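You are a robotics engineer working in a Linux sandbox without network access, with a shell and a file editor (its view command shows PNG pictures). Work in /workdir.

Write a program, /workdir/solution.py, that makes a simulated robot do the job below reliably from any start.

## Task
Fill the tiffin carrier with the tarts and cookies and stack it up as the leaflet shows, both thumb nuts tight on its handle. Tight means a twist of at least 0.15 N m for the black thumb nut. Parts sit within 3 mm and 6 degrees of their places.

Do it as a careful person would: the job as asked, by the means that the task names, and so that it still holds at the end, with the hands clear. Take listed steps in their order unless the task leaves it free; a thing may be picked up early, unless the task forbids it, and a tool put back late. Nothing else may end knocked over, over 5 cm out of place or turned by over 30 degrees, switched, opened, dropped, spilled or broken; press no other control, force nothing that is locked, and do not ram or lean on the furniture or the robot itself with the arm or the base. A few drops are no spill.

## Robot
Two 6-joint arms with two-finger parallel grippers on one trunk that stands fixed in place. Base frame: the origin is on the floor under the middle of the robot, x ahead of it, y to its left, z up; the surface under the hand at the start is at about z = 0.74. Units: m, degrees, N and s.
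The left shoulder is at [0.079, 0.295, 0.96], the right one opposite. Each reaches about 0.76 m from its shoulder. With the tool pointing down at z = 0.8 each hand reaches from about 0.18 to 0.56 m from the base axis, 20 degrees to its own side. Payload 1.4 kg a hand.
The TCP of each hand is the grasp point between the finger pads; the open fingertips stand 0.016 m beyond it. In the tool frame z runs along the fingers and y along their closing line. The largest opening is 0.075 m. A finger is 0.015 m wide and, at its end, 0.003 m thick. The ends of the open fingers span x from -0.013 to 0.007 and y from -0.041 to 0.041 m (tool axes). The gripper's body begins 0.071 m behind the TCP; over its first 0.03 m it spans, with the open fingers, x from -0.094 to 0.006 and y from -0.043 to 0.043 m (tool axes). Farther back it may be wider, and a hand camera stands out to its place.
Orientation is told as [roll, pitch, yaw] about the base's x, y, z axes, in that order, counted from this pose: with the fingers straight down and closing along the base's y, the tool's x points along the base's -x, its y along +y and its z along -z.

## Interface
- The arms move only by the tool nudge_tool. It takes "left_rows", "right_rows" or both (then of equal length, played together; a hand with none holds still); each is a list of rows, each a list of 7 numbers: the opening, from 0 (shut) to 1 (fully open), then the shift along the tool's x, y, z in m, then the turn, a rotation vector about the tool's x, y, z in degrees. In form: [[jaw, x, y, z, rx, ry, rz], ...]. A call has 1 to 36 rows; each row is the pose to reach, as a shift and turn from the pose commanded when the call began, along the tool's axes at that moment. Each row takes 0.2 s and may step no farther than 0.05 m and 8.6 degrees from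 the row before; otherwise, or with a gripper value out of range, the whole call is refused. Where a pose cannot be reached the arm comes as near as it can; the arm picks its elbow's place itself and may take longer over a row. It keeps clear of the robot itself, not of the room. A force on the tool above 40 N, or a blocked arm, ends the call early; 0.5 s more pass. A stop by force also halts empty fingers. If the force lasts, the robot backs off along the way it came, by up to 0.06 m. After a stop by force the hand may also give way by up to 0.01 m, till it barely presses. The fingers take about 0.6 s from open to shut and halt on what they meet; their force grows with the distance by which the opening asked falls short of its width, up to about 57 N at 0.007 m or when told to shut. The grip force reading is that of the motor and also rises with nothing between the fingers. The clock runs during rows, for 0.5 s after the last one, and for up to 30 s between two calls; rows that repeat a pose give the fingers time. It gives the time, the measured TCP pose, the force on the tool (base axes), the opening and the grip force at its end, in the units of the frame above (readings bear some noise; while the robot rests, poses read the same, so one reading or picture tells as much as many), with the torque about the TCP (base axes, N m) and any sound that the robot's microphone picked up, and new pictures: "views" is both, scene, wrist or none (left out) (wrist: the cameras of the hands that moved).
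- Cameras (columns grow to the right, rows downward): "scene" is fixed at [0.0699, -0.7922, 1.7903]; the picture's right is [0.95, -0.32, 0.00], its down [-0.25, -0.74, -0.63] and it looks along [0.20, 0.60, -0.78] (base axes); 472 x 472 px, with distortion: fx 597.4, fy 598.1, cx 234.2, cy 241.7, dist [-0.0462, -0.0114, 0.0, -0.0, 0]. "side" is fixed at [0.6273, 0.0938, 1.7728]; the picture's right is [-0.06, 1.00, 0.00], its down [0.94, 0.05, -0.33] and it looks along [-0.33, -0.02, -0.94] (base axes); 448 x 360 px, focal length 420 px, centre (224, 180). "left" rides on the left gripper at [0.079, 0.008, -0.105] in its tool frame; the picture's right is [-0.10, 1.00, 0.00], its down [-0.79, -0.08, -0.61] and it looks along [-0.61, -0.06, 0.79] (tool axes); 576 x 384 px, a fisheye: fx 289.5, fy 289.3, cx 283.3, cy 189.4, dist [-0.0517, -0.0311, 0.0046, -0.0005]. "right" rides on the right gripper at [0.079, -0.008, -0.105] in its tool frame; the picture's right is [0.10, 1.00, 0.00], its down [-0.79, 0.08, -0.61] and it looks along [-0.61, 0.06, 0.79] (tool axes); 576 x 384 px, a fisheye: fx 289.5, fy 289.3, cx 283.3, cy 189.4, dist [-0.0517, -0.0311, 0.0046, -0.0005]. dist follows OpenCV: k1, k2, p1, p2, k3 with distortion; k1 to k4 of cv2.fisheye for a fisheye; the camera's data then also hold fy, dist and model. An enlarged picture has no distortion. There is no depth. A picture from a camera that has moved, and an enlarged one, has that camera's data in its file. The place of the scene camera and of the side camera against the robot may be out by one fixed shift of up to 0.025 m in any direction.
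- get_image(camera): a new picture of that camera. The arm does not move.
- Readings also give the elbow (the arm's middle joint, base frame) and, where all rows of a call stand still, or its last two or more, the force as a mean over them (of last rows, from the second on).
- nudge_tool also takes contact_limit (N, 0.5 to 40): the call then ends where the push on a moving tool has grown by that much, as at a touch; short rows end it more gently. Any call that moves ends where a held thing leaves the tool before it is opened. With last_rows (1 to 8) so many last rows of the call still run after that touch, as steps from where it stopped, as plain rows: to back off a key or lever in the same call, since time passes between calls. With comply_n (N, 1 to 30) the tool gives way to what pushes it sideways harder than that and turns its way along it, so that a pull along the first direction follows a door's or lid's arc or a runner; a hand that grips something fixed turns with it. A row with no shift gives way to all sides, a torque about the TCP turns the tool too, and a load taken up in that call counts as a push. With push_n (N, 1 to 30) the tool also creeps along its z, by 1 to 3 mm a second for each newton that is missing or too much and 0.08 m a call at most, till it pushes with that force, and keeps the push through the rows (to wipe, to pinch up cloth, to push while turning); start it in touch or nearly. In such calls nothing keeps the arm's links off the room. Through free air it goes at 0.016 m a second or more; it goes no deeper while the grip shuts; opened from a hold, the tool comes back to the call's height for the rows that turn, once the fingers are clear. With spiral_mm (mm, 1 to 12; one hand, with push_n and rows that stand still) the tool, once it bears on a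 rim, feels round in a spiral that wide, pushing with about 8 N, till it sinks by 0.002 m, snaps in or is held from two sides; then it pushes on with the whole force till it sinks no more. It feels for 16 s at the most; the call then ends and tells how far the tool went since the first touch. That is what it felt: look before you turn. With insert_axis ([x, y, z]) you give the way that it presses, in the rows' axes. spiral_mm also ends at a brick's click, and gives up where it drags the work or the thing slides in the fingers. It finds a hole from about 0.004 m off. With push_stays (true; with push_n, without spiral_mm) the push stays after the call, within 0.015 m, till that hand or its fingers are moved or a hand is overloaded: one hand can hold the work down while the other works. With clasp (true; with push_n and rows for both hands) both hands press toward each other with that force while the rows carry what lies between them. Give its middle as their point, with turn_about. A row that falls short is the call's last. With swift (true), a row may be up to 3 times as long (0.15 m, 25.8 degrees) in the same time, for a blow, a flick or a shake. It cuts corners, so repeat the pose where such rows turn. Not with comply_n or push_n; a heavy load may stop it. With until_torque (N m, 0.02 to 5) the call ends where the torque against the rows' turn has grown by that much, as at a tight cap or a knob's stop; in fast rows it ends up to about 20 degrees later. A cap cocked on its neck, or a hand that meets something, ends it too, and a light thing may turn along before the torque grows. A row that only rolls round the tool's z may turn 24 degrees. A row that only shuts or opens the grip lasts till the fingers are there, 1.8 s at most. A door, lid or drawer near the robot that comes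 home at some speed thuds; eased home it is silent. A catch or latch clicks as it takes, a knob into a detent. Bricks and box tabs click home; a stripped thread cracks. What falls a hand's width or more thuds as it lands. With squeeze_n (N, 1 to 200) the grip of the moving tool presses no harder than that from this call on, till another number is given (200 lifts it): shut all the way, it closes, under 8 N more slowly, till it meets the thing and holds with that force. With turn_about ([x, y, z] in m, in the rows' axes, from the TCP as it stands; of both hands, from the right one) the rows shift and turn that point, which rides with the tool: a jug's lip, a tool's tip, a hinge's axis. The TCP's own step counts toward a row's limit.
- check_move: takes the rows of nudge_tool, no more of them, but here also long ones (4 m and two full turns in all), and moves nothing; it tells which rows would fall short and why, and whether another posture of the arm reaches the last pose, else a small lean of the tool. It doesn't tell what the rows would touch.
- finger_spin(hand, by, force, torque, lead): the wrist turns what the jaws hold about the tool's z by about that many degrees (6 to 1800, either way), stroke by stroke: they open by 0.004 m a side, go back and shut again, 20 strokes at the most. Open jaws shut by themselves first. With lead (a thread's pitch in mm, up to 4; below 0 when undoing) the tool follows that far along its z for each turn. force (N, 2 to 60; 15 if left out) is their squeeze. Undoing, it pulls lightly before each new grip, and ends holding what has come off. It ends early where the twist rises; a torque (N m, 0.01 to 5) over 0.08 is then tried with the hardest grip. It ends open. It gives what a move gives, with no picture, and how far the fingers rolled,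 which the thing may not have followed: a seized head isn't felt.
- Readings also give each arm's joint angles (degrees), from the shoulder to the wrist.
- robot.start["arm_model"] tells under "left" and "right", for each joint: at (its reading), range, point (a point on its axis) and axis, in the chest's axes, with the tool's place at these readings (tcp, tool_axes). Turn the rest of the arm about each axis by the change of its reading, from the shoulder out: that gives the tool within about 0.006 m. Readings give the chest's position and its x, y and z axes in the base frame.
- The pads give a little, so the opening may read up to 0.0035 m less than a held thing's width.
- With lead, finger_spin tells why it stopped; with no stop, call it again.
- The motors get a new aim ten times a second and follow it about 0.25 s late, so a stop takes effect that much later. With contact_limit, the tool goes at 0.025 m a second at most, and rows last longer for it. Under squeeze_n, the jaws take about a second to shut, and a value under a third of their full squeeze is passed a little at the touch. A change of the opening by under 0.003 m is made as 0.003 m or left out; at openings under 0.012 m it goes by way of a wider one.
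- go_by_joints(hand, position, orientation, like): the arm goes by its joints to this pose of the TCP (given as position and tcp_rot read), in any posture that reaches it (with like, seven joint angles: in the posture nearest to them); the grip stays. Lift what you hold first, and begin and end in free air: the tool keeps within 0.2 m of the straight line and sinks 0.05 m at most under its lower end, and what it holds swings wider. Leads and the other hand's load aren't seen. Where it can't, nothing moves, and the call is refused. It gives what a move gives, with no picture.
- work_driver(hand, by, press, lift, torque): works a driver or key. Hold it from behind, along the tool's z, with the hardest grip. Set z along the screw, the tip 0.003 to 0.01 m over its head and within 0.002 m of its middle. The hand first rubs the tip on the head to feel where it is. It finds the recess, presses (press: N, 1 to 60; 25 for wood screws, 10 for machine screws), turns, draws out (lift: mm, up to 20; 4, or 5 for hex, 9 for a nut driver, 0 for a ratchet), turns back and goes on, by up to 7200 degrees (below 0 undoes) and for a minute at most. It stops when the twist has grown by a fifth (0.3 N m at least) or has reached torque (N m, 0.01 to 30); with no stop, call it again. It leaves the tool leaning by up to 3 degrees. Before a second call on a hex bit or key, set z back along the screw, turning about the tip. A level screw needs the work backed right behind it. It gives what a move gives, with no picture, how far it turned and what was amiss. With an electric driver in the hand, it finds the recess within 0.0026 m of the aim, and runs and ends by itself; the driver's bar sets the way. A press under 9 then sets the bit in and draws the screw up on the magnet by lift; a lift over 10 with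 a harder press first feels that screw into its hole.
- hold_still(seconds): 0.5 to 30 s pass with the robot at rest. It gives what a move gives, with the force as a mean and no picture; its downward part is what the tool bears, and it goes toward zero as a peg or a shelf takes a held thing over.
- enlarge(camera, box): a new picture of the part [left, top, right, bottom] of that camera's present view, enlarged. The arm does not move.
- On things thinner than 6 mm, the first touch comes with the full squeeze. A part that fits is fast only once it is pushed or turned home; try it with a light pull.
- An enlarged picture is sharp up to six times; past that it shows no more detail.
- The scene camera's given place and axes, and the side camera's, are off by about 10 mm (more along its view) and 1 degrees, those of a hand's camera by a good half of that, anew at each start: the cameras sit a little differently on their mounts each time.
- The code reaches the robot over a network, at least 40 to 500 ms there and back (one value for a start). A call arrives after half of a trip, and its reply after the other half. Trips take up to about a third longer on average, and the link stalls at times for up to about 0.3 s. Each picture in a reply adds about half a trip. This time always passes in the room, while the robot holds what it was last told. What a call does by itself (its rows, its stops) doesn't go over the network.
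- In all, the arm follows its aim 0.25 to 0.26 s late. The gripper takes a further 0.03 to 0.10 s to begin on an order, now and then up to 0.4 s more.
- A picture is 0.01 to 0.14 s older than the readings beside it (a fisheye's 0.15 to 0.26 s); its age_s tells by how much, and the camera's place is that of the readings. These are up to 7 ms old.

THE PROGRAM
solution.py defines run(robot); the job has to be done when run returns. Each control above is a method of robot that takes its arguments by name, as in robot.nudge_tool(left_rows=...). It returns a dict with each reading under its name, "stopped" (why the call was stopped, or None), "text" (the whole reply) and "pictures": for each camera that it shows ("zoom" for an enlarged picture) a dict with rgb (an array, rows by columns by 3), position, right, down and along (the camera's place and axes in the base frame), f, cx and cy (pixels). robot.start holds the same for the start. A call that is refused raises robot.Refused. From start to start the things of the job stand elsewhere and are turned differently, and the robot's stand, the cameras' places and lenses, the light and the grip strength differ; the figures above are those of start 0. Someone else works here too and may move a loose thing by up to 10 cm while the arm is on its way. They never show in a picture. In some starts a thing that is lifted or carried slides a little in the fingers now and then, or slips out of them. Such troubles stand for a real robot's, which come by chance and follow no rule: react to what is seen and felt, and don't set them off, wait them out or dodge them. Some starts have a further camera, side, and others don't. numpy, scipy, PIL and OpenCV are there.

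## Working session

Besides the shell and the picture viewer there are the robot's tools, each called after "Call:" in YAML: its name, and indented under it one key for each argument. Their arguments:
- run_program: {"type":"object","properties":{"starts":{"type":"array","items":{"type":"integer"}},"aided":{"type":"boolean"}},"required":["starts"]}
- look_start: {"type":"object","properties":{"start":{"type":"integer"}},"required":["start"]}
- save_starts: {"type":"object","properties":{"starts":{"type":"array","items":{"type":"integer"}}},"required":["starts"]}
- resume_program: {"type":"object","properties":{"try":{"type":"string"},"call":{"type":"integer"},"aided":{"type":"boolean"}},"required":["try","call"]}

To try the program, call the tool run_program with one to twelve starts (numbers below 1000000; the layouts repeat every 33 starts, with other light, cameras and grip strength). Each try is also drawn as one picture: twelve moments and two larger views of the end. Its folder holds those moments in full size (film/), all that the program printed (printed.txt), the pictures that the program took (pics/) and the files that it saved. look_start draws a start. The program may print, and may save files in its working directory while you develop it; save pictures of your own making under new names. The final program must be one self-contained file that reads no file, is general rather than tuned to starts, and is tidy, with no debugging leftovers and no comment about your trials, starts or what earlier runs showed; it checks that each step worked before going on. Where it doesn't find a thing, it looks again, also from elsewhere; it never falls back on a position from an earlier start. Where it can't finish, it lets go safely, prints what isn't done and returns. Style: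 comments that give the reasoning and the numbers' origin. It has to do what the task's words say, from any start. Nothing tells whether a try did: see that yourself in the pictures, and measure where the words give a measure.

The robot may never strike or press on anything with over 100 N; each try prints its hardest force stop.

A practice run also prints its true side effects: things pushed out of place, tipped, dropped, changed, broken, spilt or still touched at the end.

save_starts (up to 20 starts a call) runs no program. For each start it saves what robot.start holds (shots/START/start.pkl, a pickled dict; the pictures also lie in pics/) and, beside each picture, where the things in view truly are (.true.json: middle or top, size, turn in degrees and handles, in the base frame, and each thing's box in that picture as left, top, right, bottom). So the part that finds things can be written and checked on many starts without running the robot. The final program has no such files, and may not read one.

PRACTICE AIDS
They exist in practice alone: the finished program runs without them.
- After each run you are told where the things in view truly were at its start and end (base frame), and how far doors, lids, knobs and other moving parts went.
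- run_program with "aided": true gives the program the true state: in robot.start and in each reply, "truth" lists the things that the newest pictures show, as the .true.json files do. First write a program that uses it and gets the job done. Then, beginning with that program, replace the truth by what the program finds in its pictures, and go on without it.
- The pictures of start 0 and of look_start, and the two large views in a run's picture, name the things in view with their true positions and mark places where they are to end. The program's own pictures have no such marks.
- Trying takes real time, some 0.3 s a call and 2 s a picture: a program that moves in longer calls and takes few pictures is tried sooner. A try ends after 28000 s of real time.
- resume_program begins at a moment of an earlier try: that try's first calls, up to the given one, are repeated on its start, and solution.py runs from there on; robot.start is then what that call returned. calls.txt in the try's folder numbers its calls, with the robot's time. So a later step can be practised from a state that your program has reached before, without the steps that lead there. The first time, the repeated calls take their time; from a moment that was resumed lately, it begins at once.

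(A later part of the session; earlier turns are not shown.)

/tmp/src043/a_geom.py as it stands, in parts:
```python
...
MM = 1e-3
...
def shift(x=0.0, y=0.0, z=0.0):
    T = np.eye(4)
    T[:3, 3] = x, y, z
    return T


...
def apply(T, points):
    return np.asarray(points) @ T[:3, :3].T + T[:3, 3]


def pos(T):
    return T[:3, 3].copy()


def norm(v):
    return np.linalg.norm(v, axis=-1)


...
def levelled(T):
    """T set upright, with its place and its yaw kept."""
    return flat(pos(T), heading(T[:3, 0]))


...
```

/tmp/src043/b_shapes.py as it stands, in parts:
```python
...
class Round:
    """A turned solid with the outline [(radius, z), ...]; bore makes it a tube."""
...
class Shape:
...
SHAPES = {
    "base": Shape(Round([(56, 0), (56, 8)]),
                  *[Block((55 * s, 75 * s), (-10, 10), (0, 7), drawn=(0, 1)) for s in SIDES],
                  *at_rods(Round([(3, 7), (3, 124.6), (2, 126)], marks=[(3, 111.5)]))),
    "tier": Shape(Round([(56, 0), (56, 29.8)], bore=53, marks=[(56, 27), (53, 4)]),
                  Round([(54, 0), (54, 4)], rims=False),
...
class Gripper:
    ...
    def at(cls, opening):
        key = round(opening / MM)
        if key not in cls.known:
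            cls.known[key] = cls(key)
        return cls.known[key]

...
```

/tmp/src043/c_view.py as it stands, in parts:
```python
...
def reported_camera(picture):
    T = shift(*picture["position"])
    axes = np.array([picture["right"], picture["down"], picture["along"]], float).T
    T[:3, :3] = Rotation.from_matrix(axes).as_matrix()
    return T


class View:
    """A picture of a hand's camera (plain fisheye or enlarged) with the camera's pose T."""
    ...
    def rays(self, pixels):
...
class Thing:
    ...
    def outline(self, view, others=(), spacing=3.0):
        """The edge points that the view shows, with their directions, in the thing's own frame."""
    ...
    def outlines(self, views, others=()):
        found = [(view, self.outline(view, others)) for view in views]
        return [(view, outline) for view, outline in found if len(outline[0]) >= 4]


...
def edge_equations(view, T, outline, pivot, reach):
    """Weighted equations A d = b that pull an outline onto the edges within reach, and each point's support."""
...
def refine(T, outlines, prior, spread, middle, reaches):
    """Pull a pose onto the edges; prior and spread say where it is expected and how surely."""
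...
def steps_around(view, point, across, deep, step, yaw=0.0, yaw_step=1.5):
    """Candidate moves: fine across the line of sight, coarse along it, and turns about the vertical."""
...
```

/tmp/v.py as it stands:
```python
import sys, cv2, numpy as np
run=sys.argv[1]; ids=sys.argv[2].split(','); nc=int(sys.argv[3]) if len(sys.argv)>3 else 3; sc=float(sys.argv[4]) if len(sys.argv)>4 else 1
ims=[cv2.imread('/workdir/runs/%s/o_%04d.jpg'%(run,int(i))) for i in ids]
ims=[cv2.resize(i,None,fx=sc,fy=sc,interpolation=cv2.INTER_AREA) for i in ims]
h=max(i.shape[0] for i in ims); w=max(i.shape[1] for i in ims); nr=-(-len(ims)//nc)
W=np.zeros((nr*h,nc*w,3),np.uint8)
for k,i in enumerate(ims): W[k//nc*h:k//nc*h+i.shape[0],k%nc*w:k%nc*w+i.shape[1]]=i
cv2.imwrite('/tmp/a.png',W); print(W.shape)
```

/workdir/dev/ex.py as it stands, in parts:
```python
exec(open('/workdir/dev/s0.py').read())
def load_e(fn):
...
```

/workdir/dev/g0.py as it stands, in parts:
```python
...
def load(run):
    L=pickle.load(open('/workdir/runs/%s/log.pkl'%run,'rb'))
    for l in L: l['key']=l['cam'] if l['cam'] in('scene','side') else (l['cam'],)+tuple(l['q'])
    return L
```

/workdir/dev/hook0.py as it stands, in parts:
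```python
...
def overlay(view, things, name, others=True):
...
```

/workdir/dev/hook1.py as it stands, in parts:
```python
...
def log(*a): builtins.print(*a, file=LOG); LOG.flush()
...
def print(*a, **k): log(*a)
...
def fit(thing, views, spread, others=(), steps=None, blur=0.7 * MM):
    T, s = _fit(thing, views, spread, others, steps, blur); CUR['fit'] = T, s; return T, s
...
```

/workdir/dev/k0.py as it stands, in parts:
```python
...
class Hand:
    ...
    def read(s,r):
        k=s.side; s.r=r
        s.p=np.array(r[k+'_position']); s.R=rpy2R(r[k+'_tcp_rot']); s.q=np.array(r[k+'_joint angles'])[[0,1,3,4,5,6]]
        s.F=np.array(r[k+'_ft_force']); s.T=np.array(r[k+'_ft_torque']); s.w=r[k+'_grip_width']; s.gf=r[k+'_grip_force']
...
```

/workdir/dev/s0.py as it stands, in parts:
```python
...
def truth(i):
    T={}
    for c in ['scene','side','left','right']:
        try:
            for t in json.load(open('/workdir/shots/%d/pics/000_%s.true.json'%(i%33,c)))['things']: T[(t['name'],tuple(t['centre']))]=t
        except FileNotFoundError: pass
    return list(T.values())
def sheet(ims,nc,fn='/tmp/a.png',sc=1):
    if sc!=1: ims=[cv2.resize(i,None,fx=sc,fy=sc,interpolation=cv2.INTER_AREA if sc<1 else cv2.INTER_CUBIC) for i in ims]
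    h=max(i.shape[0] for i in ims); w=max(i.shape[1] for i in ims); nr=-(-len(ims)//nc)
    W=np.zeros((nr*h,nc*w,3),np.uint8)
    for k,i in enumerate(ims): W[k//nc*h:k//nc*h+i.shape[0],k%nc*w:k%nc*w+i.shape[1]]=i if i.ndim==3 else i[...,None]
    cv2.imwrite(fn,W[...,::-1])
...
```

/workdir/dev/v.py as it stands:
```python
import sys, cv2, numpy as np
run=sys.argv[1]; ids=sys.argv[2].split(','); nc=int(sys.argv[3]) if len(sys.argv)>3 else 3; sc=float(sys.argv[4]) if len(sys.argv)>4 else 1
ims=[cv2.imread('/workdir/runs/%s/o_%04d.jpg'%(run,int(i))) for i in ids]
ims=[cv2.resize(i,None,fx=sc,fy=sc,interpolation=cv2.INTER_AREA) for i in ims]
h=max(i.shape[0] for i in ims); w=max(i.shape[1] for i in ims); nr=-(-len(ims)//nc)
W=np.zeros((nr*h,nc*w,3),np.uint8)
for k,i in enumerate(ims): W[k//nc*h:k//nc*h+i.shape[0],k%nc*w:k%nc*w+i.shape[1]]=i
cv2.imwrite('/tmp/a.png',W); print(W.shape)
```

```bash
cd /workdir; sed -n '995,1060p' runs/047_start111/log.txt | grep -v TRUE | cut -c1-150; ls runs/047_start111 | grep "^o_13[3-9]" | tr '\n' ' '
```

```text
===== start_nut [] 1333
 1333 pick nut at 538.0 354.0 740.0 lean 0 left cost 9.6 yaw 0 tilt 37 -> 577.2 17.1 857.4 lean 0 yaw 1 tilt 37
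   1337 examine nut doubt 0.05 -> nut lean 0 score 0.62 lead 0.23 d -2.6 -2.3 3.4 (0.4s)
 1337 pick nut at 535.5 351.7 743.4 lean 0 left cost 9.4 yaw -0 tilt 37 -> 577.2 17.1 857.4 lean 0 yaw 1 tilt 37
   1340 fit nut 0.67 d 0.1 0.2 -0.0 0.0 -0.1 0.0
   1342 fit nut 0.66 d -0.6 0.7 0.5 -0.0 -0.7 -0.0
   1344 fit nut 0.70 d -0.7 -0.1 0.9 0.2 0.9 -0.0
   1345 grip 0.0 -> 22.8 F 25.9
   1348 fit nut 0.75 d -2.2 -0.5 1.1 -0.1 0.2 0.0
      in hand 1.6 0.2 -2.5 -0.4 1.5 -0.2
   1353 fit base 0.55 d -0.3 -1.7 0.5 -0.3 -0.6 0.1
   1353 fit nut 0.71 d -0.3 0.6 0.1 0.0 0.1 0.0
      in hand 1.8 0.8 -2.8 -0.4 1.5 -0.2
   1358 fit base 0.56 d 0.7 0.1 0.3 -0.3 -0.9 -0.2
   1358 fit nut 0.75 d -0.5 -0.8 0.1 -0.0 0.1 -0.0
      in hand 2.1 -0.0 -3.1 -0.4 1.5 -0.2
      misses -1.3 0.1 2.2
   1361 fit base 0.56 d -0.2 -0.5 -0.0 -0.3 -0.9 -0.0
   1361 fit nut 0.74 d -0.8 -0.2 0.1 -0.0 0.1 -0.0
      in hand 2.6 -0.2 -3.7 -0.4 1.5 -0.2
      misses 0.6 0.8 2.9
   1364 fit base 0.56 d -0.7 0.8 -0.0 -0.4 -0.4 0.2
   1364 fit nut 0.70 d 0.4 -0.0 -0.1 -0.0 0.1 -0.0
      in hand 2.4 -0.2 -3.4 -0.4 1.5 -0.2
      misses -0.2 0.3 1.1
   1367 fit base 0.57 d -0.3 -0.0 -0.5 -0.3 -0.4 -0.0
   1367 fit nut 0.77 d 0.0 -0.1 0.0 -0.0 0.0 -0.0
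      in hand 2.4 -0.3 -3.4 -0.4 1.5 -0.2
      misses -2.5 -3.7 1.3
   1372 fit base 0.56 d 0.3 0.0 0.7 -0.4 -0.5 0.1
   1372 fit nut 0.72 d 0.1 0.2 -0.1 -0.0 0.1 -0.0
      in hand 2.3 -0.1 -3.3 -0.4 1.5 -0.2
      misses -0.2 0.4 1.4
   1375 fit base 0.57 d -0.1 0.1 -0.7 -0.3 -0.4 0.0
   1375 fit nut 0.75 d -0.4 -0.2 0.2 -0.0 0.0 -0.0
      in hand 2.5 -0.3 -3.6 -0.4 1.5 -0.2
      misses -2.3 -2.6 1.3
   1380 fit base 0.56 d -0.4 -1.2 0.1 -0.4 -0.4 -0.2
   1380 fit nut 0.75 d 0.0 0.6 -0.1 0.0 0.1 -0.0
      in hand 2.5 0.4 -3.5 -0.4 1.5 -0.2
      misses 2.1 -0.7 1.8
   1383 fit base 0.56 d 0.1 0.6 0.3 -0.4 -0.5 0.1
   1383 fit nut 0.75 d 0.3 -0.3 -0.1 -0.0 0.1 -0.0
      in hand 2.3 0.1 -3.3 -0.4 1.5 -0.2
      misses -0.5 0.0 2.0
   1386 fit base 0.57 d 0.3 0.5 -0.3 -0.4 -0.5 -0.1
   1386 fit nut 0.75 d -0.3 -0.3 0.1 -0.0 0.0 -0.0
      in hand 2.4 -0.2 -3.5 -0.4 1.5 -0.2
      misses -3.4 -3.6 1.3
   1391 fit base 0.56 d 0.7 -0.3 0.6 -0.3 -0.9 -0.1
   1391 fit nut 0.75 d -0.0 -0.0 -0.0 -0.0 0.1 -0.0
      in hand 2.4 -0.3 -3.5 -0.4 1.5 -0.2
      misses 0.6 -0.3 2.4
   1394 fit base 0.56 d -0.7 -0.1 -0.6 -0.3 -0.5 0.1
   1394 fit nut 0.75 d -0.2 -0.1 0.0 -0.0 0.0 -0.0
o_1333.jpg o_1337.jpg o_1340.jpg o_1342.jpg o_1344.jpg o_1348.jpg o_1353.jpg o_1358.jpg o_1361.jpg o_1364.jpg o_1367.jpg o_1372.jpg o_1375.jpg o_1380.jpg o_1383.jpg o_1386.jpg o_1391.jpg o_1394.jpg 
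```

```bash
cd /workdir; python dev/v.py 047_start111 1344,1348,1364,1367 2 1.1; awk '$1>=1362 && $1<=1375' runs/047_start111/calls.log | grep -v follow | cut -c1-140; sed -n '957,994p' runs/047_start111/log.txt | grep "pick\|in hand\|misses\|nut right\|nut left" | cut -c1-130
```

```text
(1268, 1268, 3)
1362 left rows 10 pos [0.5771, 0.0217, 0.8956] rot [-1.6, -39.4, 2.4] F [-0.4, 1.0, -1.1] w 22.8 gf 25.9 
1363 left rows 10 pos [0.5757, 0.0232, 0.8894] rot [-1.2, -39.1, 2.0] F [1.7, -0.9, 0.4] w 22.8 gf 26.0 
1365 left rows 20 pos [0.5788, 0.0208, 0.8889] rot [-2.0, -40.2, 2.3] F [-3.1, 2.1, 0.7] w 22.8 gf 26.0 
1368 left rows 4 pos [0.5757, 0.0233, 0.8899] rot [-1.1, -39.2, 1.8] F [-3.0, 2.3, -1.1] w 22.8 gf 26.1 
1369 left rows 10 pos [0.5754, 0.0232, 0.8891] rot [-1.4, -38.3, 2.4] F [-4.9, 2.7, -0.3] w 22.8 gf 26.0 
1370 left rows 10 pos [0.576, 0.024, 0.8895] rot [-1.1, -38.5, 2.1] F [0.5, -0.6, 0.4] w 22.8 gf 25.3 
1371 left rows 10 pos [0.5755, 0.0231, 0.8899] rot [-1.5, -38.6, 2.4] F [2.2, -1.8, 0.8] w 22.8 gf 26.0 
1373 left rows 20 pos [0.5785, 0.0215, 0.8892] rot [-2.2, -39.6, 2.8] F [-1.8, 1.9, -0.3] w 22.8 gf 26.5 
 1295 pick nut at 368.0 50.0 740.0 lean 0 left cost 2.4 yaw -45 tilt 26 -> 576.1 147.9 856.6 lean 1 yaw -15 tilt 26
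 1299 pick nut at 365.6 51.2 743.9 lean 1 left cost 2.3 yaw -45 tilt 27 -> 576.1 147.9 856.6 lean 1 yaw -15 tilt 26
      in hand -0.4 0.1 -0.7 -0.0 0.2 0.3
      in hand -0.7 0.0 -0.2 -0.0 0.2 0.3
      in hand -0.8 0.0 -0.1 -0.0 0.2 0.3
      misses 0.2 -1.1 3.8
      in hand -0.7 0.1 -0.2 -0.0 0.2 0.3
      misses 0.3 0.3 0.9
      in hand -0.7 0.1 -0.1 -0.0 0.2 0.3
      misses 0.0 -0.9 -8.8
      in hand -0.7 0.1 -0.1 -0.0 0.2 0.3
      misses 0.1 -0.8 -8.7
      nut left 117.32 carrier 576.6 82.9 745.3 -0.3 0.1 91.1 TRUE base [0.576, 0.09] 92.0 offs 0.5 0.5 1.2 0.5 1.5 1.2 2.1 2.7 1.2
```

View /tmp/a.png

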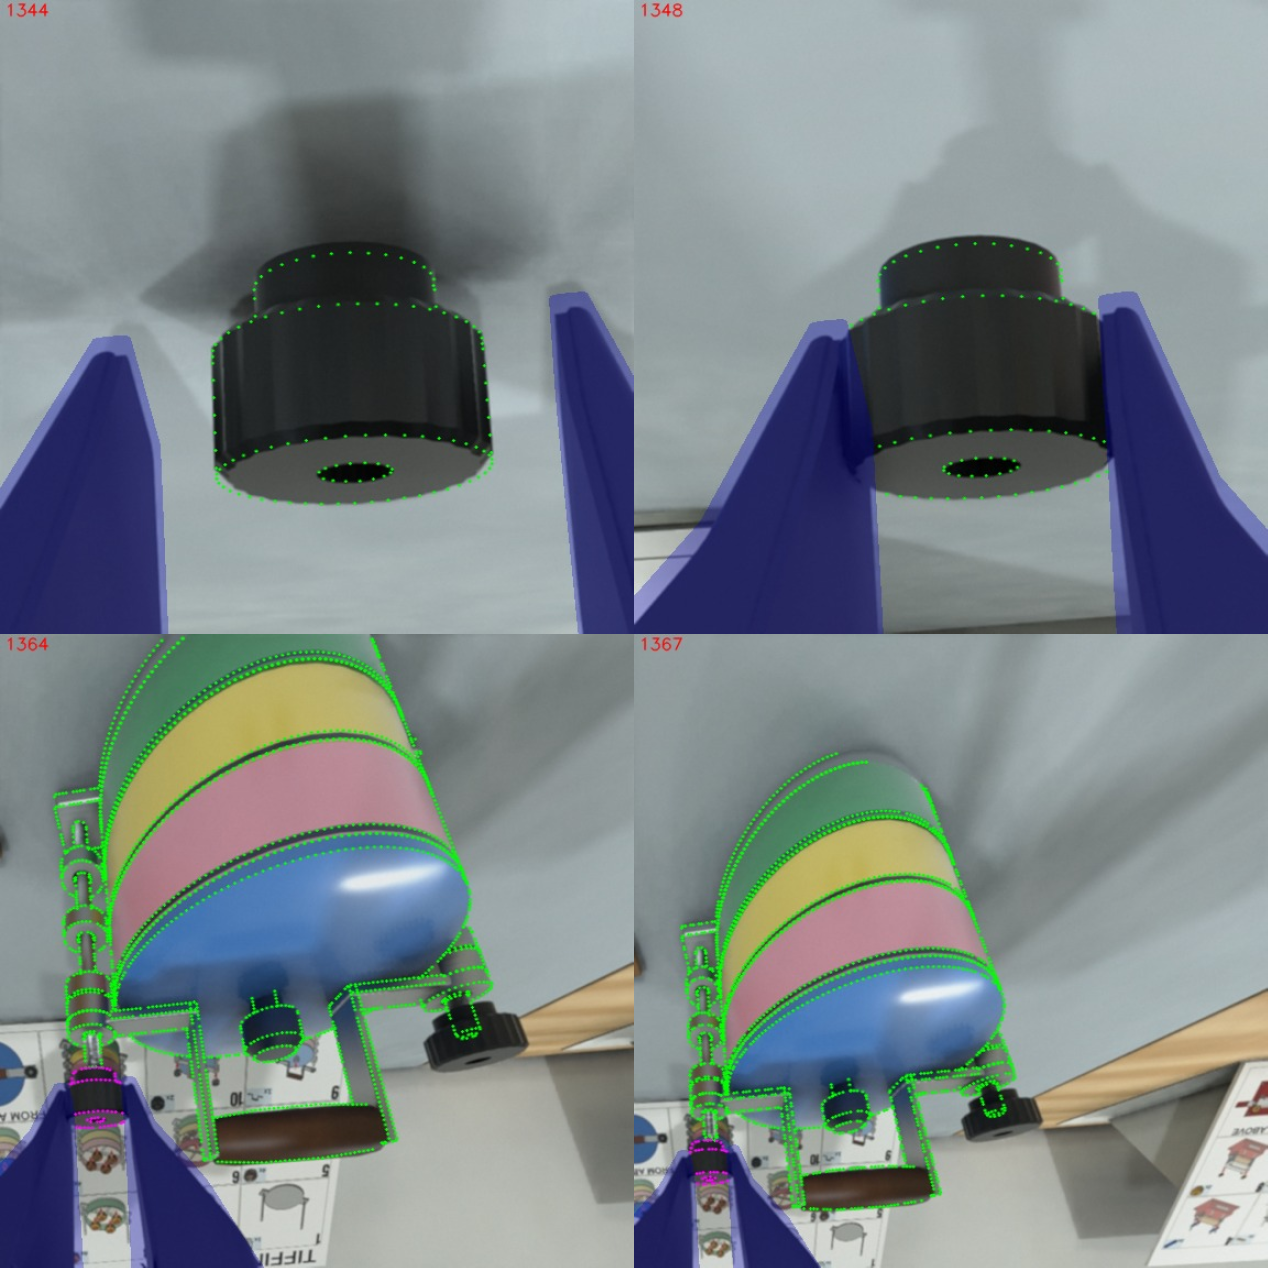

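```bash
cd /workdir; grep -n "=====\|Setback\| pick " runs/047_start116/log.txt | cut -c1-140 | grep -v "===== put_in\|===== recover\|===== review" | sed -n '1,200p' | grep -B2 "Setback" | cut -c1-150 | head -70
```

```text
176: 300 pick pineapple at 290.9 -371.4 739.1 lean 1 right cost 10.2 yaw -42 tilt 10 -> 407.2 -27.3 756.3 lean 0 yaw 7 tilt 10
221: 341 pick pineapple at 425.4 -51.9 749.9 lean 23 left cost 48.6 yaw -64 tilt 36 -> 347.9 -71.9 740.0 lean 0 yaw -45 tilt 55
234:Setback with the four pineapple pastries: the fingers did not close on the pineapple.
253: 406 pick pineapple at 429.6 -77.2 756.1 lean 0 left cost 22.7 yaw -26 tilt 26 -> 423.6 -67.0 756.4 lean 1 yaw -111 tilt 27
264:Setback with the four pineapple pastries: the pineapple is no longer in the hand.
285: 475 pick pineapple at 429.6 -75.9 756.2 lean 0 left cost 21.6 yaw -27 tilt 26 -> 425.2 -65.4 756.2 lean 0 yaw -111 tilt 26
292:Setback with the four pineapple pastries: the left hand fell short of its goal.
311: 530 pick pineapple at 430.2 -76.2 756.0 lean 0 left cost 22.6 yaw -11 tilt 26 -> 424.9 -66.2 756.2 lean 1 yaw -110 tilt 27
322:Setback with the four pineapple pastries: the pineapple is no longer in the hand.
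343: 596 pick pineapple at 429.7 -71.6 756.0 lean 0 left cost 23.8 yaw -117 tilt 20 -> 424.8 -65.8 756.1 lean 0 yaw -126 tilt 21
350:Setback with the four pineapple pastries: the left hand fell short of its goal.
369: 655 pick pineapple at 428.8 -75.4 756.0 lean 0 right cost 25.1 yaw 96 tilt 0 -> 425.3 -66.7 756.1 lean 0 yaw 66 tilt -0
376:Setback with the four pineapple pastries: the right hand fell short of its goal.
--
624:===== stack ['pink'] 959
625: 959 pick pink at 740.0 176.0 740.0 lean 0 left cost 11.2 yaw -45 tilt 52 -> 437.5 -37.7 810.7 lean 0 yaw -39 tilt 52
795:Setback with the pink tier: the pink would not go onto the rods.
--
1145: 1571 pick nut at 708.0 -40.0 740.0 lean 0 right cost 56.7 yaw 20 tilt 55 -> 414.3 23.2 854.3 lean 0 yaw 41 tilt 55
1147: 1576 pick nut at 708.4 -35.6 745.2 lean 2 right cost 42.7 yaw 20 tilt 53 -> 339.9 -16.1 740.0 lean 0 yaw 50 tilt 55
1153:Setback with putting on the nuts: the fingers did not close on the nut.
1162:===== start_nut [] 1640
1163:Setback with putting on the nuts: no hand can bring the nut to its place.
1172:===== start_nut [] 1689
1173:Setback with putting on the nuts: no hand can bring the nut to its place.
1182:===== start_nut [] 1732
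1183:Setback with putting on the nuts: no hand can bring the nut to its place.
1192:===== start_nut [] 1780
1193:Setback with putting on the nuts: no hand can bring the nut to its place.
1202:===== start_nut [] 1829
1203:Setback with putting on the nuts: no hand can bring the nut to its place.
1212:===== start_nut [] 1871
1213:Setback with putting on the nuts: no hand can bring the nut to its place.
1222:===== start_nut [] 1920
1223:Setback with putting on the nuts: no hand can bring the nut to its place.
```

```bash
cd /workdir; sed -n '176,236p' runs/047_start116/log.txt | grep -v "TRUE\|fit base" | cut -c1-150;  sed -n '1145,1153p' runs/047_start116/log.txt | cut -c1-150; awk '$1>=1576 && $1<=1592' runs/047_start116/calls.log | grep -v follow | cut -c1-140; ls runs/047_start116 | grep "^o_15[7-9]\|^o_03[2-5]" | tr '\n' ' '
```

```text
 300 pick pineapple at 290.9 -371.4 739.1 lean 1 right cost 10.2 yaw -42 tilt 10 -> 407.2 -27.3 756.3 lean 0 yaw 7 tilt 10
   303 fit pineapple 0.65 d 0.2 0.3 0.3 -0.1 0.3 0.0
   305 fit pineapple 0.59 d 0.4 0.0 -0.5 -0.2 0.3 0.0
   307 fit pineapple 0.66 d 0.2 -0.1 0.0 -0.2 0.3 0.0
   308 grip 0.0 -> 26.3 F 1.4
   310 fit pineapple 0.69 d 0.1 0.4 0.8 -0.0 -0.8 -1.9
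      in hand 0.9 0.2 -0.9 -0.1 0.2 -0.1
   314 fit pineapple 0.70 d 0.2 0.5 -0.1 1.0 -0.4 -1.7
        vs truth 0.9 -0.0 -0.7 along 1.1
      in hand 0.7 0.3 -0.7 -0.1 0.2 -0.1
   320 fit pineapple 0.76 d 0.1 0.2 -0.1 0.4 -0.2 -1.1
        vs truth 1.5 -0.5 -0.3 along 1.1
      in hand 0.7 0.2 -0.6 -0.1 0.2 -0.1
   322 fit pineapple 0.79 d 1.0 0.2 -0.6 -0.5 -1.2 0.2
        vs truth 2.1 0.0 -1.3 along 2.3
      in hand -0.0 0.1 0.2 -0.1 0.2 -0.1
   326 fit pineapple 0.77 d 0.8 0.2 -0.6 -0.6 -1.4 0.4
        vs truth 2.4 0.1 -1.6 along 2.8
      in hand -0.5 0.1 0.9 -0.1 0.2 -0.1
      SET pineapple -22.2 -22.8 13.1 yaw 6 tilt 10
   329 grip 35.4 -> 35.2 F 0.1
   332 fit pineapple 0.73 d -2.0 -1.0 -0.1 0.1 0.1 -0.0
        vs truth 0.3 -0.1 -0.4 along 0.5
      AFTER -22.1 -24.5 11.8
===== review [] 332
   338 examine pineapple doubt 0.00 -> pineapple lean 2 score 0.57 lead 0.39 d -3.0 -0.2 -3.2 (1.0s)
   338 fit pineapple 0.71 d 1.4 -0.5 -0.1 -0.0 0.0 0.0
        vs truth 0.6 0.1 -0.4 along 0.2
   339 examine pineapple doubt 0.00 -> pineapple lean 1 score 0.57 lead 0.34 d 0.2 0.7 -1.4 (1.3s)
   339 fit pineapple 0.68 d 0.1 -0.3 -0.1 -0.0 0.0 0.0
        vs truth 1.4 -0.0 -0.4 along 0.3
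   340 examine pineapple doubt 0.00 -> pineapple lean 23 score 0.50 lead 0.20 d 1.2 10.6 -5.8 (1.9s)
   340 fit pineapple 0.58 d -0.4 0.4 -1.5 0.0 0.5 0.2
        vs truth -0.9 4.0 -7.4 along 8.0
   341 examine pineapple doubt 0.00 -> pineapple lean 0 score 0.68 lead 0.47 d -0.3 0.0 -2.2 (1.2s)
   341 fit pineapple 0.68 d -0.0 -0.4 -0.1 -0.1 0.0 0.0
        vs truth 0.6 -0.5 -0.4 along 0.3
   filling -22.0 -24.3 11.6 | -22.4 22.6 12.1 | 22.7 21.9 12.2  off: 8.9 -15.7 5.6
===== put_in ['pineapple'] 341
 341 pick pineapple at 425.4 -51.9 749.9 lean 23 left cost 48.6 yaw -64 tilt 36 -> 347.9 -71.9 740.0 lean 0 yaw -45 tilt 55
   347 fit pineapple 0.52 d 2.6 0.5 0.5 -0.7 -0.8 -0.4
        vs truth 1.4 4.8 -6.8 along 1.1
   350 fit pineapple 0.48 d -5.9 -6.2 8.0 2.4 -1.2 -0.3
        vs truth -4.8 -1.8 1.0 along -0.8
   355 fit pineapple 0.49 d 4.1 0.8 0.8 1.7 -0.5 -0.1
        vs truth -1.0 -0.1 1.6 along -1.0
  [356 nudge_tool] stopped in row 3 (left hand): the held thing left the tool; the commanded pose is now the measured one
   356 grip 0.0 -> 0.0 F 0.0
   357 grip 35.4 -> 35.2 F 0.2
Setback with the four pineapple pastries: the fingers did not close on the pineapple.
===== recover [] 357
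 stock 438.0 -40.0 -70.0 yellow 404.0 106.0 740.0 0.00; pink 738.0 176.0 740.0 0.00; lid 570.0 98.0 740.0 0.00; handle 536.0 174.0 740.0 0.00; nut 708
 1571 pick nut at 708.0 -40.0 740.0 lean 0 right cost 56.7 yaw 20 tilt 55 -> 414.3 23.2 854.3 lean 0 yaw 41 tilt 55
   1576 examine nut doubt 0.03 -> nut lean 2 score 0.69 lead 0.21 d 0.7 4.4 5.2 (0.4s)
 1576 pick nut at 708.4 -35.6 745.2 lean 2 right cost 42.7 yaw 20 tilt 53 -> 339.9 -16.1 740.0 lean 0 yaw 50 tilt 55
   1579 fit nut 0.64 d 1.8 0.5 0.2 0.1 -0.3 -0.0
   1582 fit nut 0.76 d -0.8 0.3 -0.3 0.1 0.5 -0.0
   1587 fit nut 0.77 d 1.0 -0.1 -1.0 0.4 -0.1 0.0
   1588 grip 0.0 -> 0.0 F 9.1
   1589 grip 35.7 -> 35.9 F 0.0
Setback with putting on the nuts: the fingers did not close on the nut.
1577 right rows 10 pos [0.6981, -0.0388, 0.8029] rot [-0.7, -50.7, 22.3] F [1.0, -1.5, -0.7] w 35.9 gf 0.0 
1580 right rows 15 pos [0.6999, -0.0382, 0.7765] rot [-1.5, -53.2, 22.9] F [-3.4, -1.1, 0.7] w 35.9 gf 0.0 
1583 right rows 14 pos [0.6981, -0.0382, 0.7593] rot [-0.7, -52.3, 22.3] F [-2.9, -1.5, 0.3] w 35.9 gf 0.0 
1584 right rows 10 pos [0.6989, -0.0365, 0.7598] rot [-0.9, -52.3, 22.6] F [-3.1, -0.8, 0.7] w 35.9 gf 0.0 
1585 right rows 10 pos [0.6992, -0.0383, 0.7601] rot [-0.9, -52.2, 22.6] F [-6.0, -3.2, 1.2] w 35.9 gf 0.0 
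1588 right rows 3 pos [0.6995, -0.0387, 0.7597] rot [-0.8, -52.2, 22.5] F [-1.9, -0.5, 0.8] w 0.0 gf 9.1 {'squeeze_n': 30}
1589 right rows 3 pos [0.6998, -0.0384, 0.7606] rot [-0.8, -52.2, 22.5] F [-2.5, -0.3, 0.9] w 35.9 gf 0.0 
1590 right rows 4 pos [0.6971, -0.0394, 0.8063] rot [-0.8, -52.7, 22.6] F [4.0, 2.8, -1.1] w 35.9 gf 0.0 
1591 right rows 36 pos [0.2076, -0.461, 0.972] rot [0.5, 2.6, -48.3] F [0.0, -1.2, 0.5] w 35.9 gf 0.0 
1592 right rows 2 pos [0.2076, -0.4613, 0.9719] rot [0.5, 2.5, -48.3] F [-0.6, 0.3, 1.0] w 35.9 gf 0.0 
o_0320.jpg o_0322.jpg o_0326.jpg o_0332.jpg o_0337.jpg o_0338.jpg o_0339.jpg o_0340.jpg o_0341.jpg o_0347.jpg o_0350.jpg o_0355.jpg o_1571.jpg o_1576.jpg o_1579.jpg o_1582.jpg o_1587.jpg 
```

```bash
cd /workdir; python dev/v.py 047_start116 320,326,340,355,1582,1587 3 0.8; sed -n '625,660p' runs/047_start116/log.txt | grep -v "TRUE" | cut -c1-150
```

```text
(922, 1383, 3)
 959 pick pink at 740.0 176.0 740.0 lean 0 left cost 11.2 yaw -45 tilt 52 -> 437.5 -37.7 810.7 lean 0 yaw -39 tilt 52
   964 fit pink 0.77 d -1.5 -1.3 4.6 -0.2 -0.6 0.1
   967 fit pink 0.73 d 0.4 -0.1 -0.4 -0.0 -0.1 -0.3
   969 grip 0.0 -> 1.9 F 60.1
   972 fit pink 0.70 d -1.8 2.1 0.1 -0.6 -0.5 2.1
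      in hand 2.1 -0.5 -3.3 -1.6 -0.6 -1.4
   977 fit base 0.79 d 0.1 -4.3 2.2 -0.7 -0.2 0.5
   977 fit pink 0.83 d -1.1 0.9 -0.2 0.0 0.6 3.4
      in hand 3.1 -0.5 -4.3 -4.1 -0.1 -3.8
   984 fit base 0.76 d -0.5 -0.4 -0.3 -0.7 -0.1 -0.0
   984 fit pink 0.87 d -0.2 0.2 -0.0 0.0 0.1 2.5
      in hand 3.3 -0.6 -4.5 -6.0 0.0 -5.3
      misses 0.3 -3.5 3.7 0.1 2.4 4.0
   988 fit base 0.71 d 0.8 1.3 -0.6 -0.2 0.0 0.2
   988 fit pink 0.87 d -0.2 0.3 0.0 -0.1 0.0 -0.8
      in hand 3.5 -0.5 -4.8 -5.3 -0.0 -5.0
      misses -1.7 -0.9 2.7 -1.7 -3.1 3.9
   991 fit base 0.76 d -0.9 -1.4 0.6 -0.7 -0.2 -0.2
   991 fit pink 0.87 d -0.0 0.5 0.0 0.0 0.0 1.0
      in hand 3.8 -0.2 -5.1 -6.1 0.0 -5.5
      misses 0.0 -0.2 4.3 -0.0 2.6 3.5
   994 fit base 0.76 d -0.8 -0.3 -0.3 -0.7 -0.1 -0.1
   994 fit pink 0.86 d 0.2 -0.6 0.4 0.3 -0.3 -1.5
      in hand 3.1 -0.4 -4.9 -5.2 -0.0 -4.3
      misses 3.0 2.5 0.5 3.0 2.5 0.9
   1000 fit base 0.76 d 1.0 0.7 0.1 -0.7 -0.1 0.1
   1000 fit pink 0.88 d -0.1 -0.2 -0.3 -0.2 0.2 -0.3
      in hand 3.4 -0.6 -4.7 -4.8 0.0 -4.4
      misses -0.0 -1.1 2.9 -0.0 -1.6 3.5
   1004 fit base 0.74 d 0.3 0.7 -0.0 -0.4 -0.0 0.3
```

View /tmp/a.png

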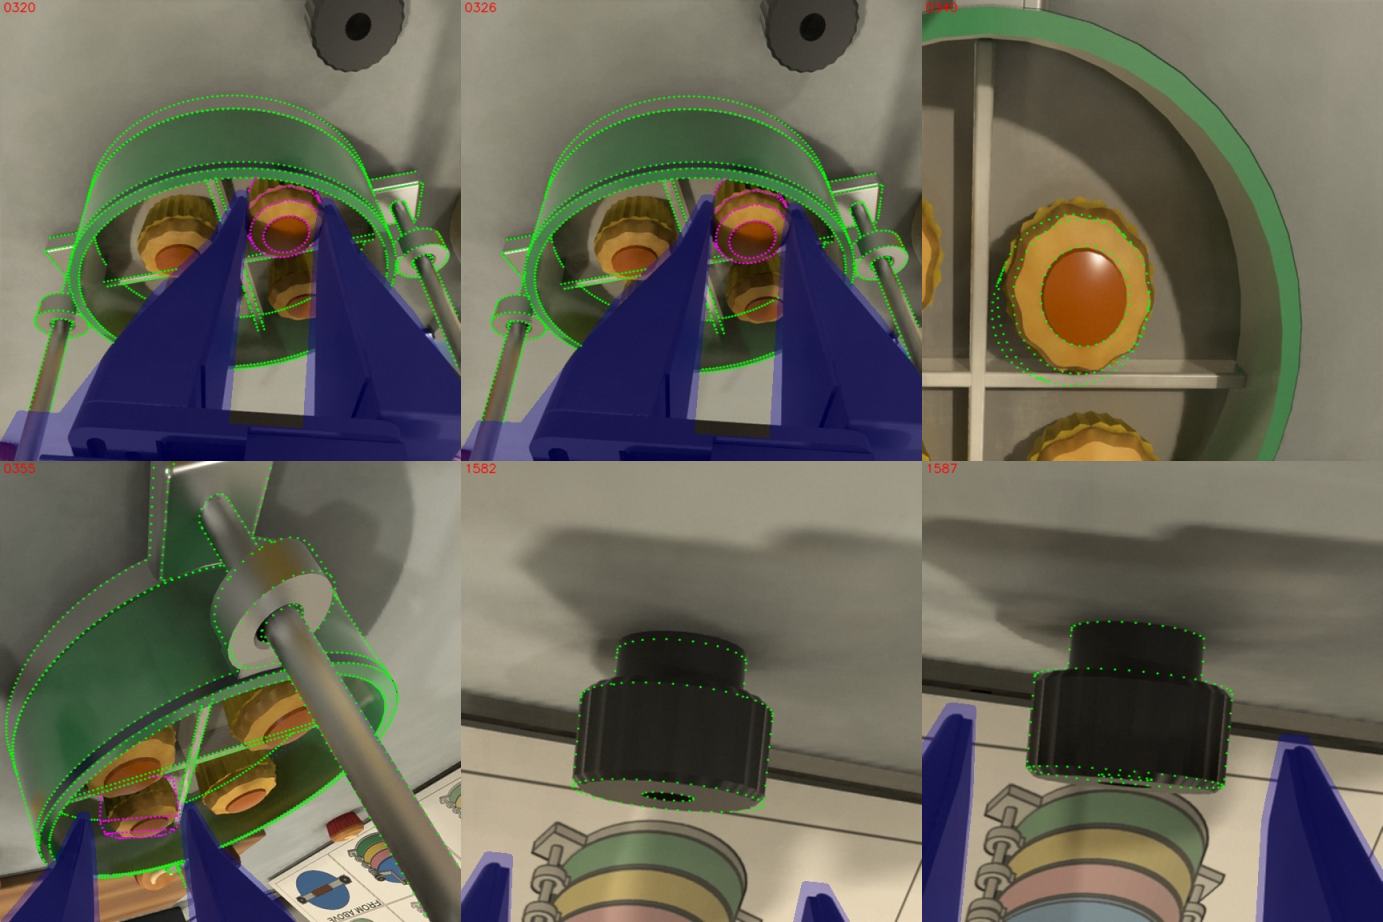

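```bash
cd /workdir; python - <<'E'
import json,glob
f=sorted(glob.glob('shots/*/pics/*scene.true.json'))[0]
d=json.load(open(f)); d=d['things'] if isinstance(d,dict) else d
for t in d:
    if 'nut' in t['name'] or 'tart' in t['name'][:40] and 0: print(t)
E
ls runs/047_start111/pics | wc -l; ls runs/047_start111/pics | sed -n 100,104p; grep -n "def pics_of" -A12 dev/*.py | head -30
```

```text
2524
1039_right.png
103_zoom.json
103_zoom.png
1041_right.json
1041_right.png
dev/r0.py:2:def pics_of(run):
dev/r0.py-3-    out=[]
dev/r0.py-4-    for f in sorted(glob.glob('/workdir/runs/%s/pics/*.json'%run)):
dev/r0.py-5-        b=f.split('/')[-1]
dev/r0.py-6-        if b.startswith('000') or not b.endswith(('left.json','right.json')): continue
dev/r0.py-7-        if len(out)>=14: break
dev/r0.py-8-        p=json.load(open(f)); p['rgb']=cv2.imread(f[:-4]+'png')[...,::-1].copy(); out.append((b[4:-5],p))
dev/r0.py-9-    return out
dev/r0.py-10-def start_of(i): return pickle.load(open('/workdir/shots/%d/start.pkl'%i,'rb'))
```

```bash
cd /workdir; python - <<'E'
import json,glob
f=sorted(glob.glob('shots/*/pics/*.true.json'))[0]
d=json.load(open(f)); d=d['things'] if isinstance(d,dict) else d
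for t in d:
    if 'nut' in t['name']: print(t)
print([t['name'] for t in d])
E
cat dev/s0.py | head -20; ls runs/047_start111/pics | grep -c zoom; ls runs/047_start111/pics | grep "^13[34]._zoom.png" | tr '\n' ' '; grep -c "enlarge\|get_image" runs/047_start111/calls.txt
```

```text
['tiffin carrier base', 'green tiffin tier', 'baked pineapple tart', 'baked pineapple tart', 'baked pineapple tart', 'baked pineapple tart', 'yellow tiffin tier', 'chocolate tart', 'chocolate tart', 'chocolate tart', 'chocolate tart', 'pink tiffin tier', 'cashew cookie', 'cashew cookie', 'cashew cookie', 'cashew cookie']
import pickle, sys, numpy as np, cv2, json, time
exec(open('/workdir/dev/src_all.py').read()) if False else None
import glob
src = ''.join(open(f).read() for f in sorted(glob.glob('/workdir/src/*.py')))
exec(compile(src, 'src', 'exec'))
exec(compile(open('/workdir/dev/hook0.py').read(), 'hook0', 'exec'))
STARTS = [0,2,3,4,5,7,11,12,14,17,22,26]
def truth(i):
    T={}
    for c in ['scene','side','left','right']:
        try:
            for t in json.load(open('/workdir/shots/%d/pics/000_%s.true.json'%(i%33,c)))['things']: T[(t['name'],tuple(t['centre']))]=t
        except FileNotFoundError: pass
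    return list(T.values())
def sheet(ims,nc,fn='/tmp/a.png',sc=1):
    if sc!=1: ims=[cv2.resize(i,None,fx=sc,fy=sc,interpolation=cv2.INTER_AREA if sc<1 else cv2.INTER_CUBIC) for i in ims]
    h=max(i.shape[0] for i in ims); w=max(i.shape[1] for i in ims); nr=-(-len(ims)//nc)
    W=np.zeros((nr*h,nc*w,3),np.uint8)
    for k,i in enumerate(ims): W[k//nc*h:k//nc*h+i.shape[0],k%nc*w:k%nc*w+i.shape[1]]=i if i.ndim==3 else i[...,None]
    cv2.imwrite(fn,W[...,::-1])
2164
1330_zoom.png 1331_zoom.png 1336_zoom.png 1337_zoom.png 1341_zoom.png 1348_zoom.png 1349_zoom.png 1258
```

```bash
cd /workdir; python - <<'E'
exec(open('dev/s0.py').read())
for i in (0,1,17):
    for t in truth(i):
        if 'nut' in t['name']: print(t)
# map call number -> picture
def calls(run): return {int(l.split()[0]):l.split()[3] for l in open('runs/%s/calls.txt'%run) if l[:1].isdigit()}
import os
fs=sorted([f for f in os.listdir('runs/047_start111/pics') if f.endswith('.png')],key=lambda f:int(f.split('_')[0]))
print(len(fs),fs[:8],fs[-3:])
C=calls('047_start111'); ns=[n for n in sorted(C) if C[n] in('enlarge','get_image')]; print(len(ns),ns[:5],ns[-3:])
E
```

```text
1262 ['000_scene.png', '000_left.png', '000_right.png', '000_side.png', '007_left.png', '012_left.png', '014_left.png', '017_left.png'] ['2935_zoom.png', '2939_zoom.png', '2940_zoom.png']
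1258 [5, 9, 11, 13, 15] [2851, 2855, 2856]
```

```bash
cd /workdir; cat > dev/pics.py <<'E'
exec(open('/workdir/dev/s0.py').read())
import os,re
_P={}
def pic(run,n):
    if run not in _P:
        d='/workdir/runs/%s/'%run
        fs=sorted([f for f in os.listdir(d+'pics') if f.endswith('.png') and not f.startswith('000')],key=lambda f:int(f.split('_')[0]))
        ns=[int(l.split()[0]) for l in open(d+'calls.txt') if l[:1].isdigit() and l.split()[3] in('enlarge','get_image')]
        _P[run]=dict(zip(ns,[d+'pics/'+f for f in fs]))
    f=_P[run][n]; p=json.load(open(f[:-3]+'json')); p['rgb']=cv2.imread(f)[...,::-1].copy(); return p
def picview(run,n):
    p=pic(run,n); return View(p,reported_camera(p))
E
python - <<'E'
exec(open('dev/pics.py').read())
ims=[]
for run,n in (('047_start111',1344),('047_start116',1587),('047_start104',1206),('047_start104',1291)):
    p=pic(run,n); im=p['rgb']; print(im.shape,p['f'])
    g=(np.clip((im/255.)**.5*1.3,0,1)*255).astype(np.uint8); ims.append(g[90:490,90:490])
sheet(ims,2,sc=1.6)
E
```

```text
(576, 576, 3) 1344.5
(576, 576, 3) 1541.0
(576, 576, 3) 1350.8
(576, 576, 3) 1278.7
```

View /tmp/a.png

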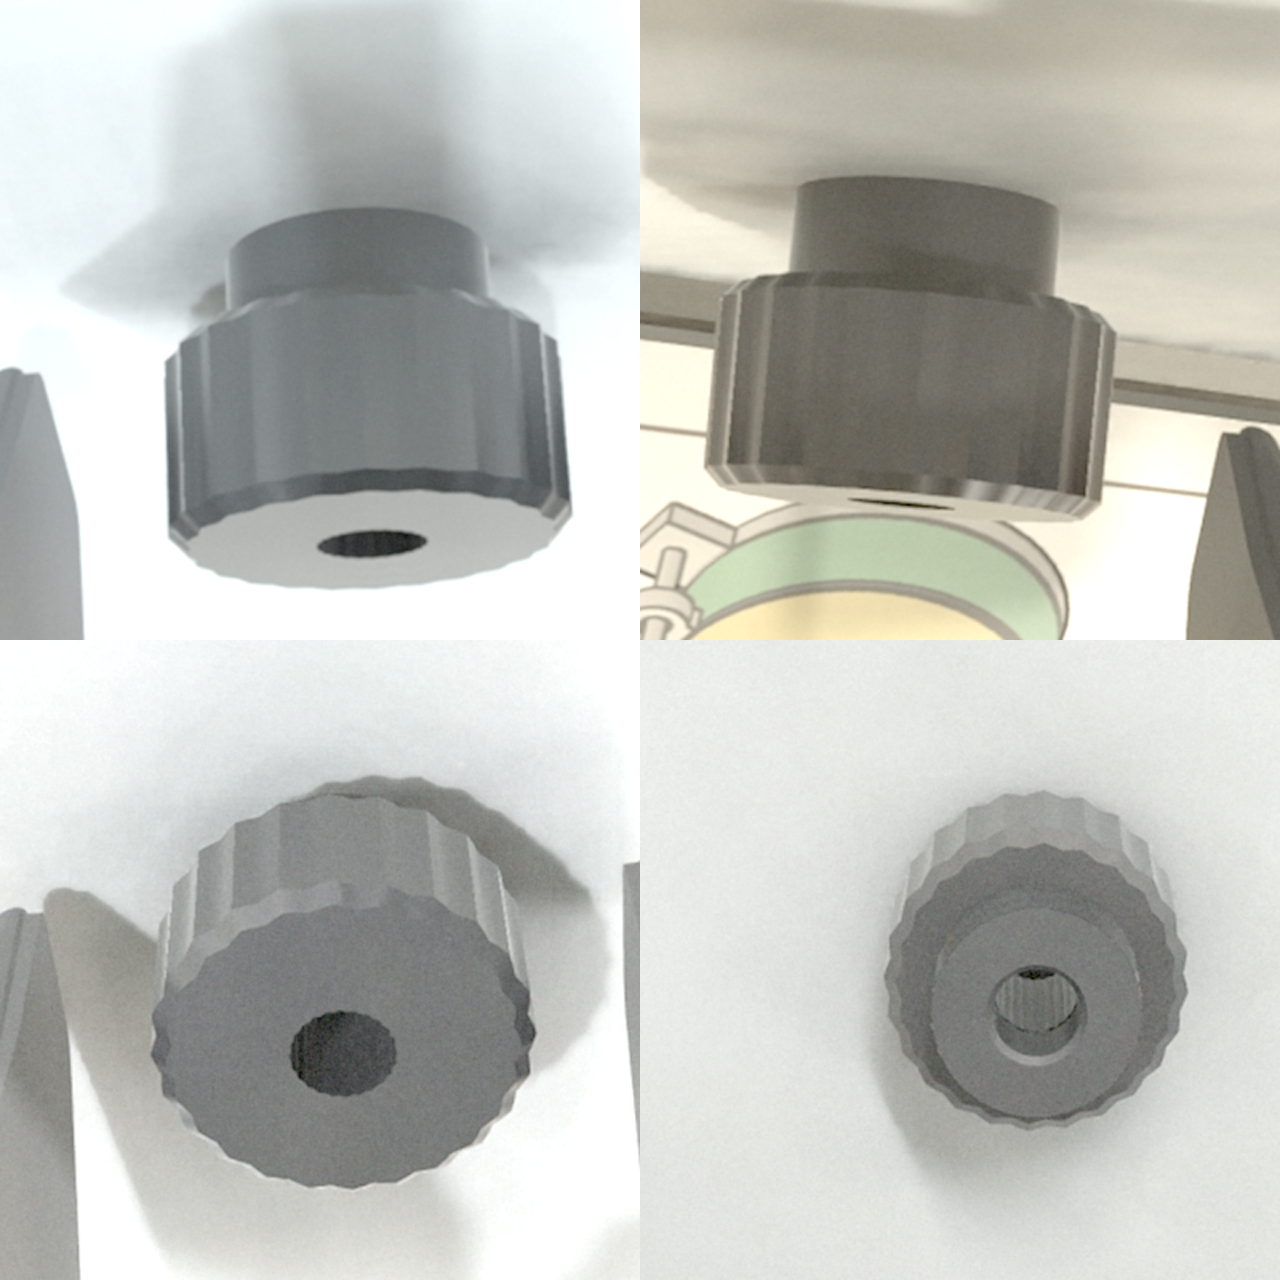

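```bash
cd /workdir; cat > /tmp/nutfit.py <<'E'
exec(open('/workdir/dev/pics.py').read())
from scipy.optimize import minimize
cases=[]
for f in sorted(glob.glob('/workdir/runs/04[37]_*/log.txt')):
    run=f.split('/')[-2]; L=open(f).read().split('\n'); P=None
    for i,l in enumerate(L):
        m=re.match(r' (\d+) pick nut at (\S+) (\S+) (\S+) lean (\d+) (\w+) cost \S+ yaw \S+ tilt (\S+)',l)
        if m: P=m
        m=re.match(r'   (\d+) fit nut (\S+) d',l)
        if m and P and 'grip 0.0' in L[i+1] and int(P[5])<5: cases.append((run,int(m[1]),int(P[7]),P[6]))
print(len(cases))
data=[]
for run,n,tilt,side in cases:
    v=picview(run,n)
    # start: dark blob in the middle
    g=v.rgb.astype(float).mean(2); c=v.size/2
    way=v.rays(c); best=None
    for dist in (.135,.145,.155):
        t=Thing('nut','nut',shift(*(v.eye+way*dist))@shift(*-SHAPES['nut'].middle))
        T,s=fit(t,[v],[.004]*3+[4]*3,(),steps_around(v,t.middle,.006,.006,.001))
        if best is None or s>best[1]: best=T,s
    if best[1]>.55: data.append((run,n,tilt,v,best[0],best[1]))
print(len(data)); pickle.dump([(r,n,t,T,s) for r,n,t,v,T,s in data],open('/tmp/nutcases.pkl','wb'))
print(sorted(t for _,_,t,*_ in data))
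E
OMP_NUM_THREADS=1 python /tmp/nutfit.py; nproc
```

```text
37
37
[-35, -29, -29, -20, -19, -16, -10, 0, 0, 1, 10, 10, 10, 10, 11, 11, 11, 11, 20, 20, 20, 20, 20, 21, 21, 21, 27, 33, 34, 37, 37, 38, 38, 38, 38, 43, 53]
2
```

```bash
cd /workdir; cat > /tmp/nutfit2.py <<'E'
exec(open('/workdir/dev/pics.py').read())
D=[(r,n,t,picview(r,n),T) for r,n,t,T,s in pickle.load(open('/tmp/nutcases.pkl','rb'))]
def shape(p):
    hc,r,c1,c2,rt,H,hole=p
    return Shape(Round([(8,0),(8,hc+.5)]),Round([(rt,hc),(r,hc+c1),(r,H-c2),(rt,H)],bore=hole))
def ev(p,keep=False):
    S=shape(p); out=[]
    for i,(r,n,t,v,T) in enumerate(D):
        th=Thing('nut','nut',T,S); seen=th.outlines([v])
        T2,s=refine(T,seen,levelled(T),np.array([.01]*3+[2]*3),S.middle,(.7,.7,.5,.5))
        A,b,sup=edge_equations(v,T2,th.at(T2).outline(v),pos(T2),.5*MM); out.append(sup.mean())
        if keep: D[i]=(r,n,t,v,T2)
    return np.mean(out)
p=np.array([6,11.85,1,1,11,17.8,3.1]); best=ev(p,True); best=ev(p,True); print(best)
for step in (.25,.12,.06):
  for rnd in range(2):
    for k in range(7):
        for sg in (1,-1):
            moved_=False
            while True:
                q=p.copy(); q[k]+=sg*step; e=ev(q)
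                if e>best: best,p,moved_=e,q,True
                else: break
            if moved_: break
    best=ev(p,True); print(step,p,best,flush=True)
old={(r,n):T for r,n,t,T,s in pickle.load(open('/tmp/nutcases.pkl','rb'))}
for r,n,t,v,T in sorted(D,key=lambda d:d[2]):
    a,b=apply(T,[0,0,.009]),apply(old[r,n],[0,0,.009]); print(t,'%.1f'%((norm(a-v.eye)-norm(b-v.eye))*1000),end=' | ')
S=shape(p); os.chdir('/tmp'); sheet([overlay(v,[Thing('nut','nut',T,S)],'x')[120:456,120:456] for r,n,t,v,T in sorted(D,key=lambda d:d[2])[::5]],4)
E
OMP_NUM_THREADS=1 timeout 570 python /tmp/nutfit2.py
```

```text
0.7207609194908305
0.25 [ 5.75 11.85  0.75  1.5  11.   17.8   3.35] 0.7572661726907364
0.25 [ 6.   11.85  0.75  1.   11.   17.8   3.35] 0.7870271413301417
0.12 [ 6.12 11.97  0.75  1.   11.   18.04  3.35] 0.7953644142664015
0.12 [ 6.12 11.97  0.87  1.   11.   18.16  3.35] 0.7976399037424982
0.06 [ 6.12 11.97  0.87  1.06 11.   18.16  3.29] 0.7988905613020733
0.06 [ 6.12 11.97  0.87  1.06 11.   18.16  3.29] 0.7986437872542295
-35 3.3 | -29 2.2 | -29 2.3 | -20 1.5 | -19 2.2 | -16 2.3 | -10 0.5 | 0 0.1 | 0 -0.8 | 1 -0.1 | 10 1.1 | 10 0.2 | 10 0.5 | 10 1.5 | 11 0.4 | 11 1.1 | 11 1.2 | 11 0.6 | 20 2.0 | 20 -3.0 | 20 1.5 | 20 1.0 | 20 1.6 | 21 1.9 | 21 2.3 | 21 3.2 | 27 1.8 | 33 1.3 | 34 2.6 | 37 1.3 | 37 1.3 | 38 1.2 | 38 1.2 | 38 1.5 | 38 1.5 | 43 0.9 | 53 2.1 | 
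```

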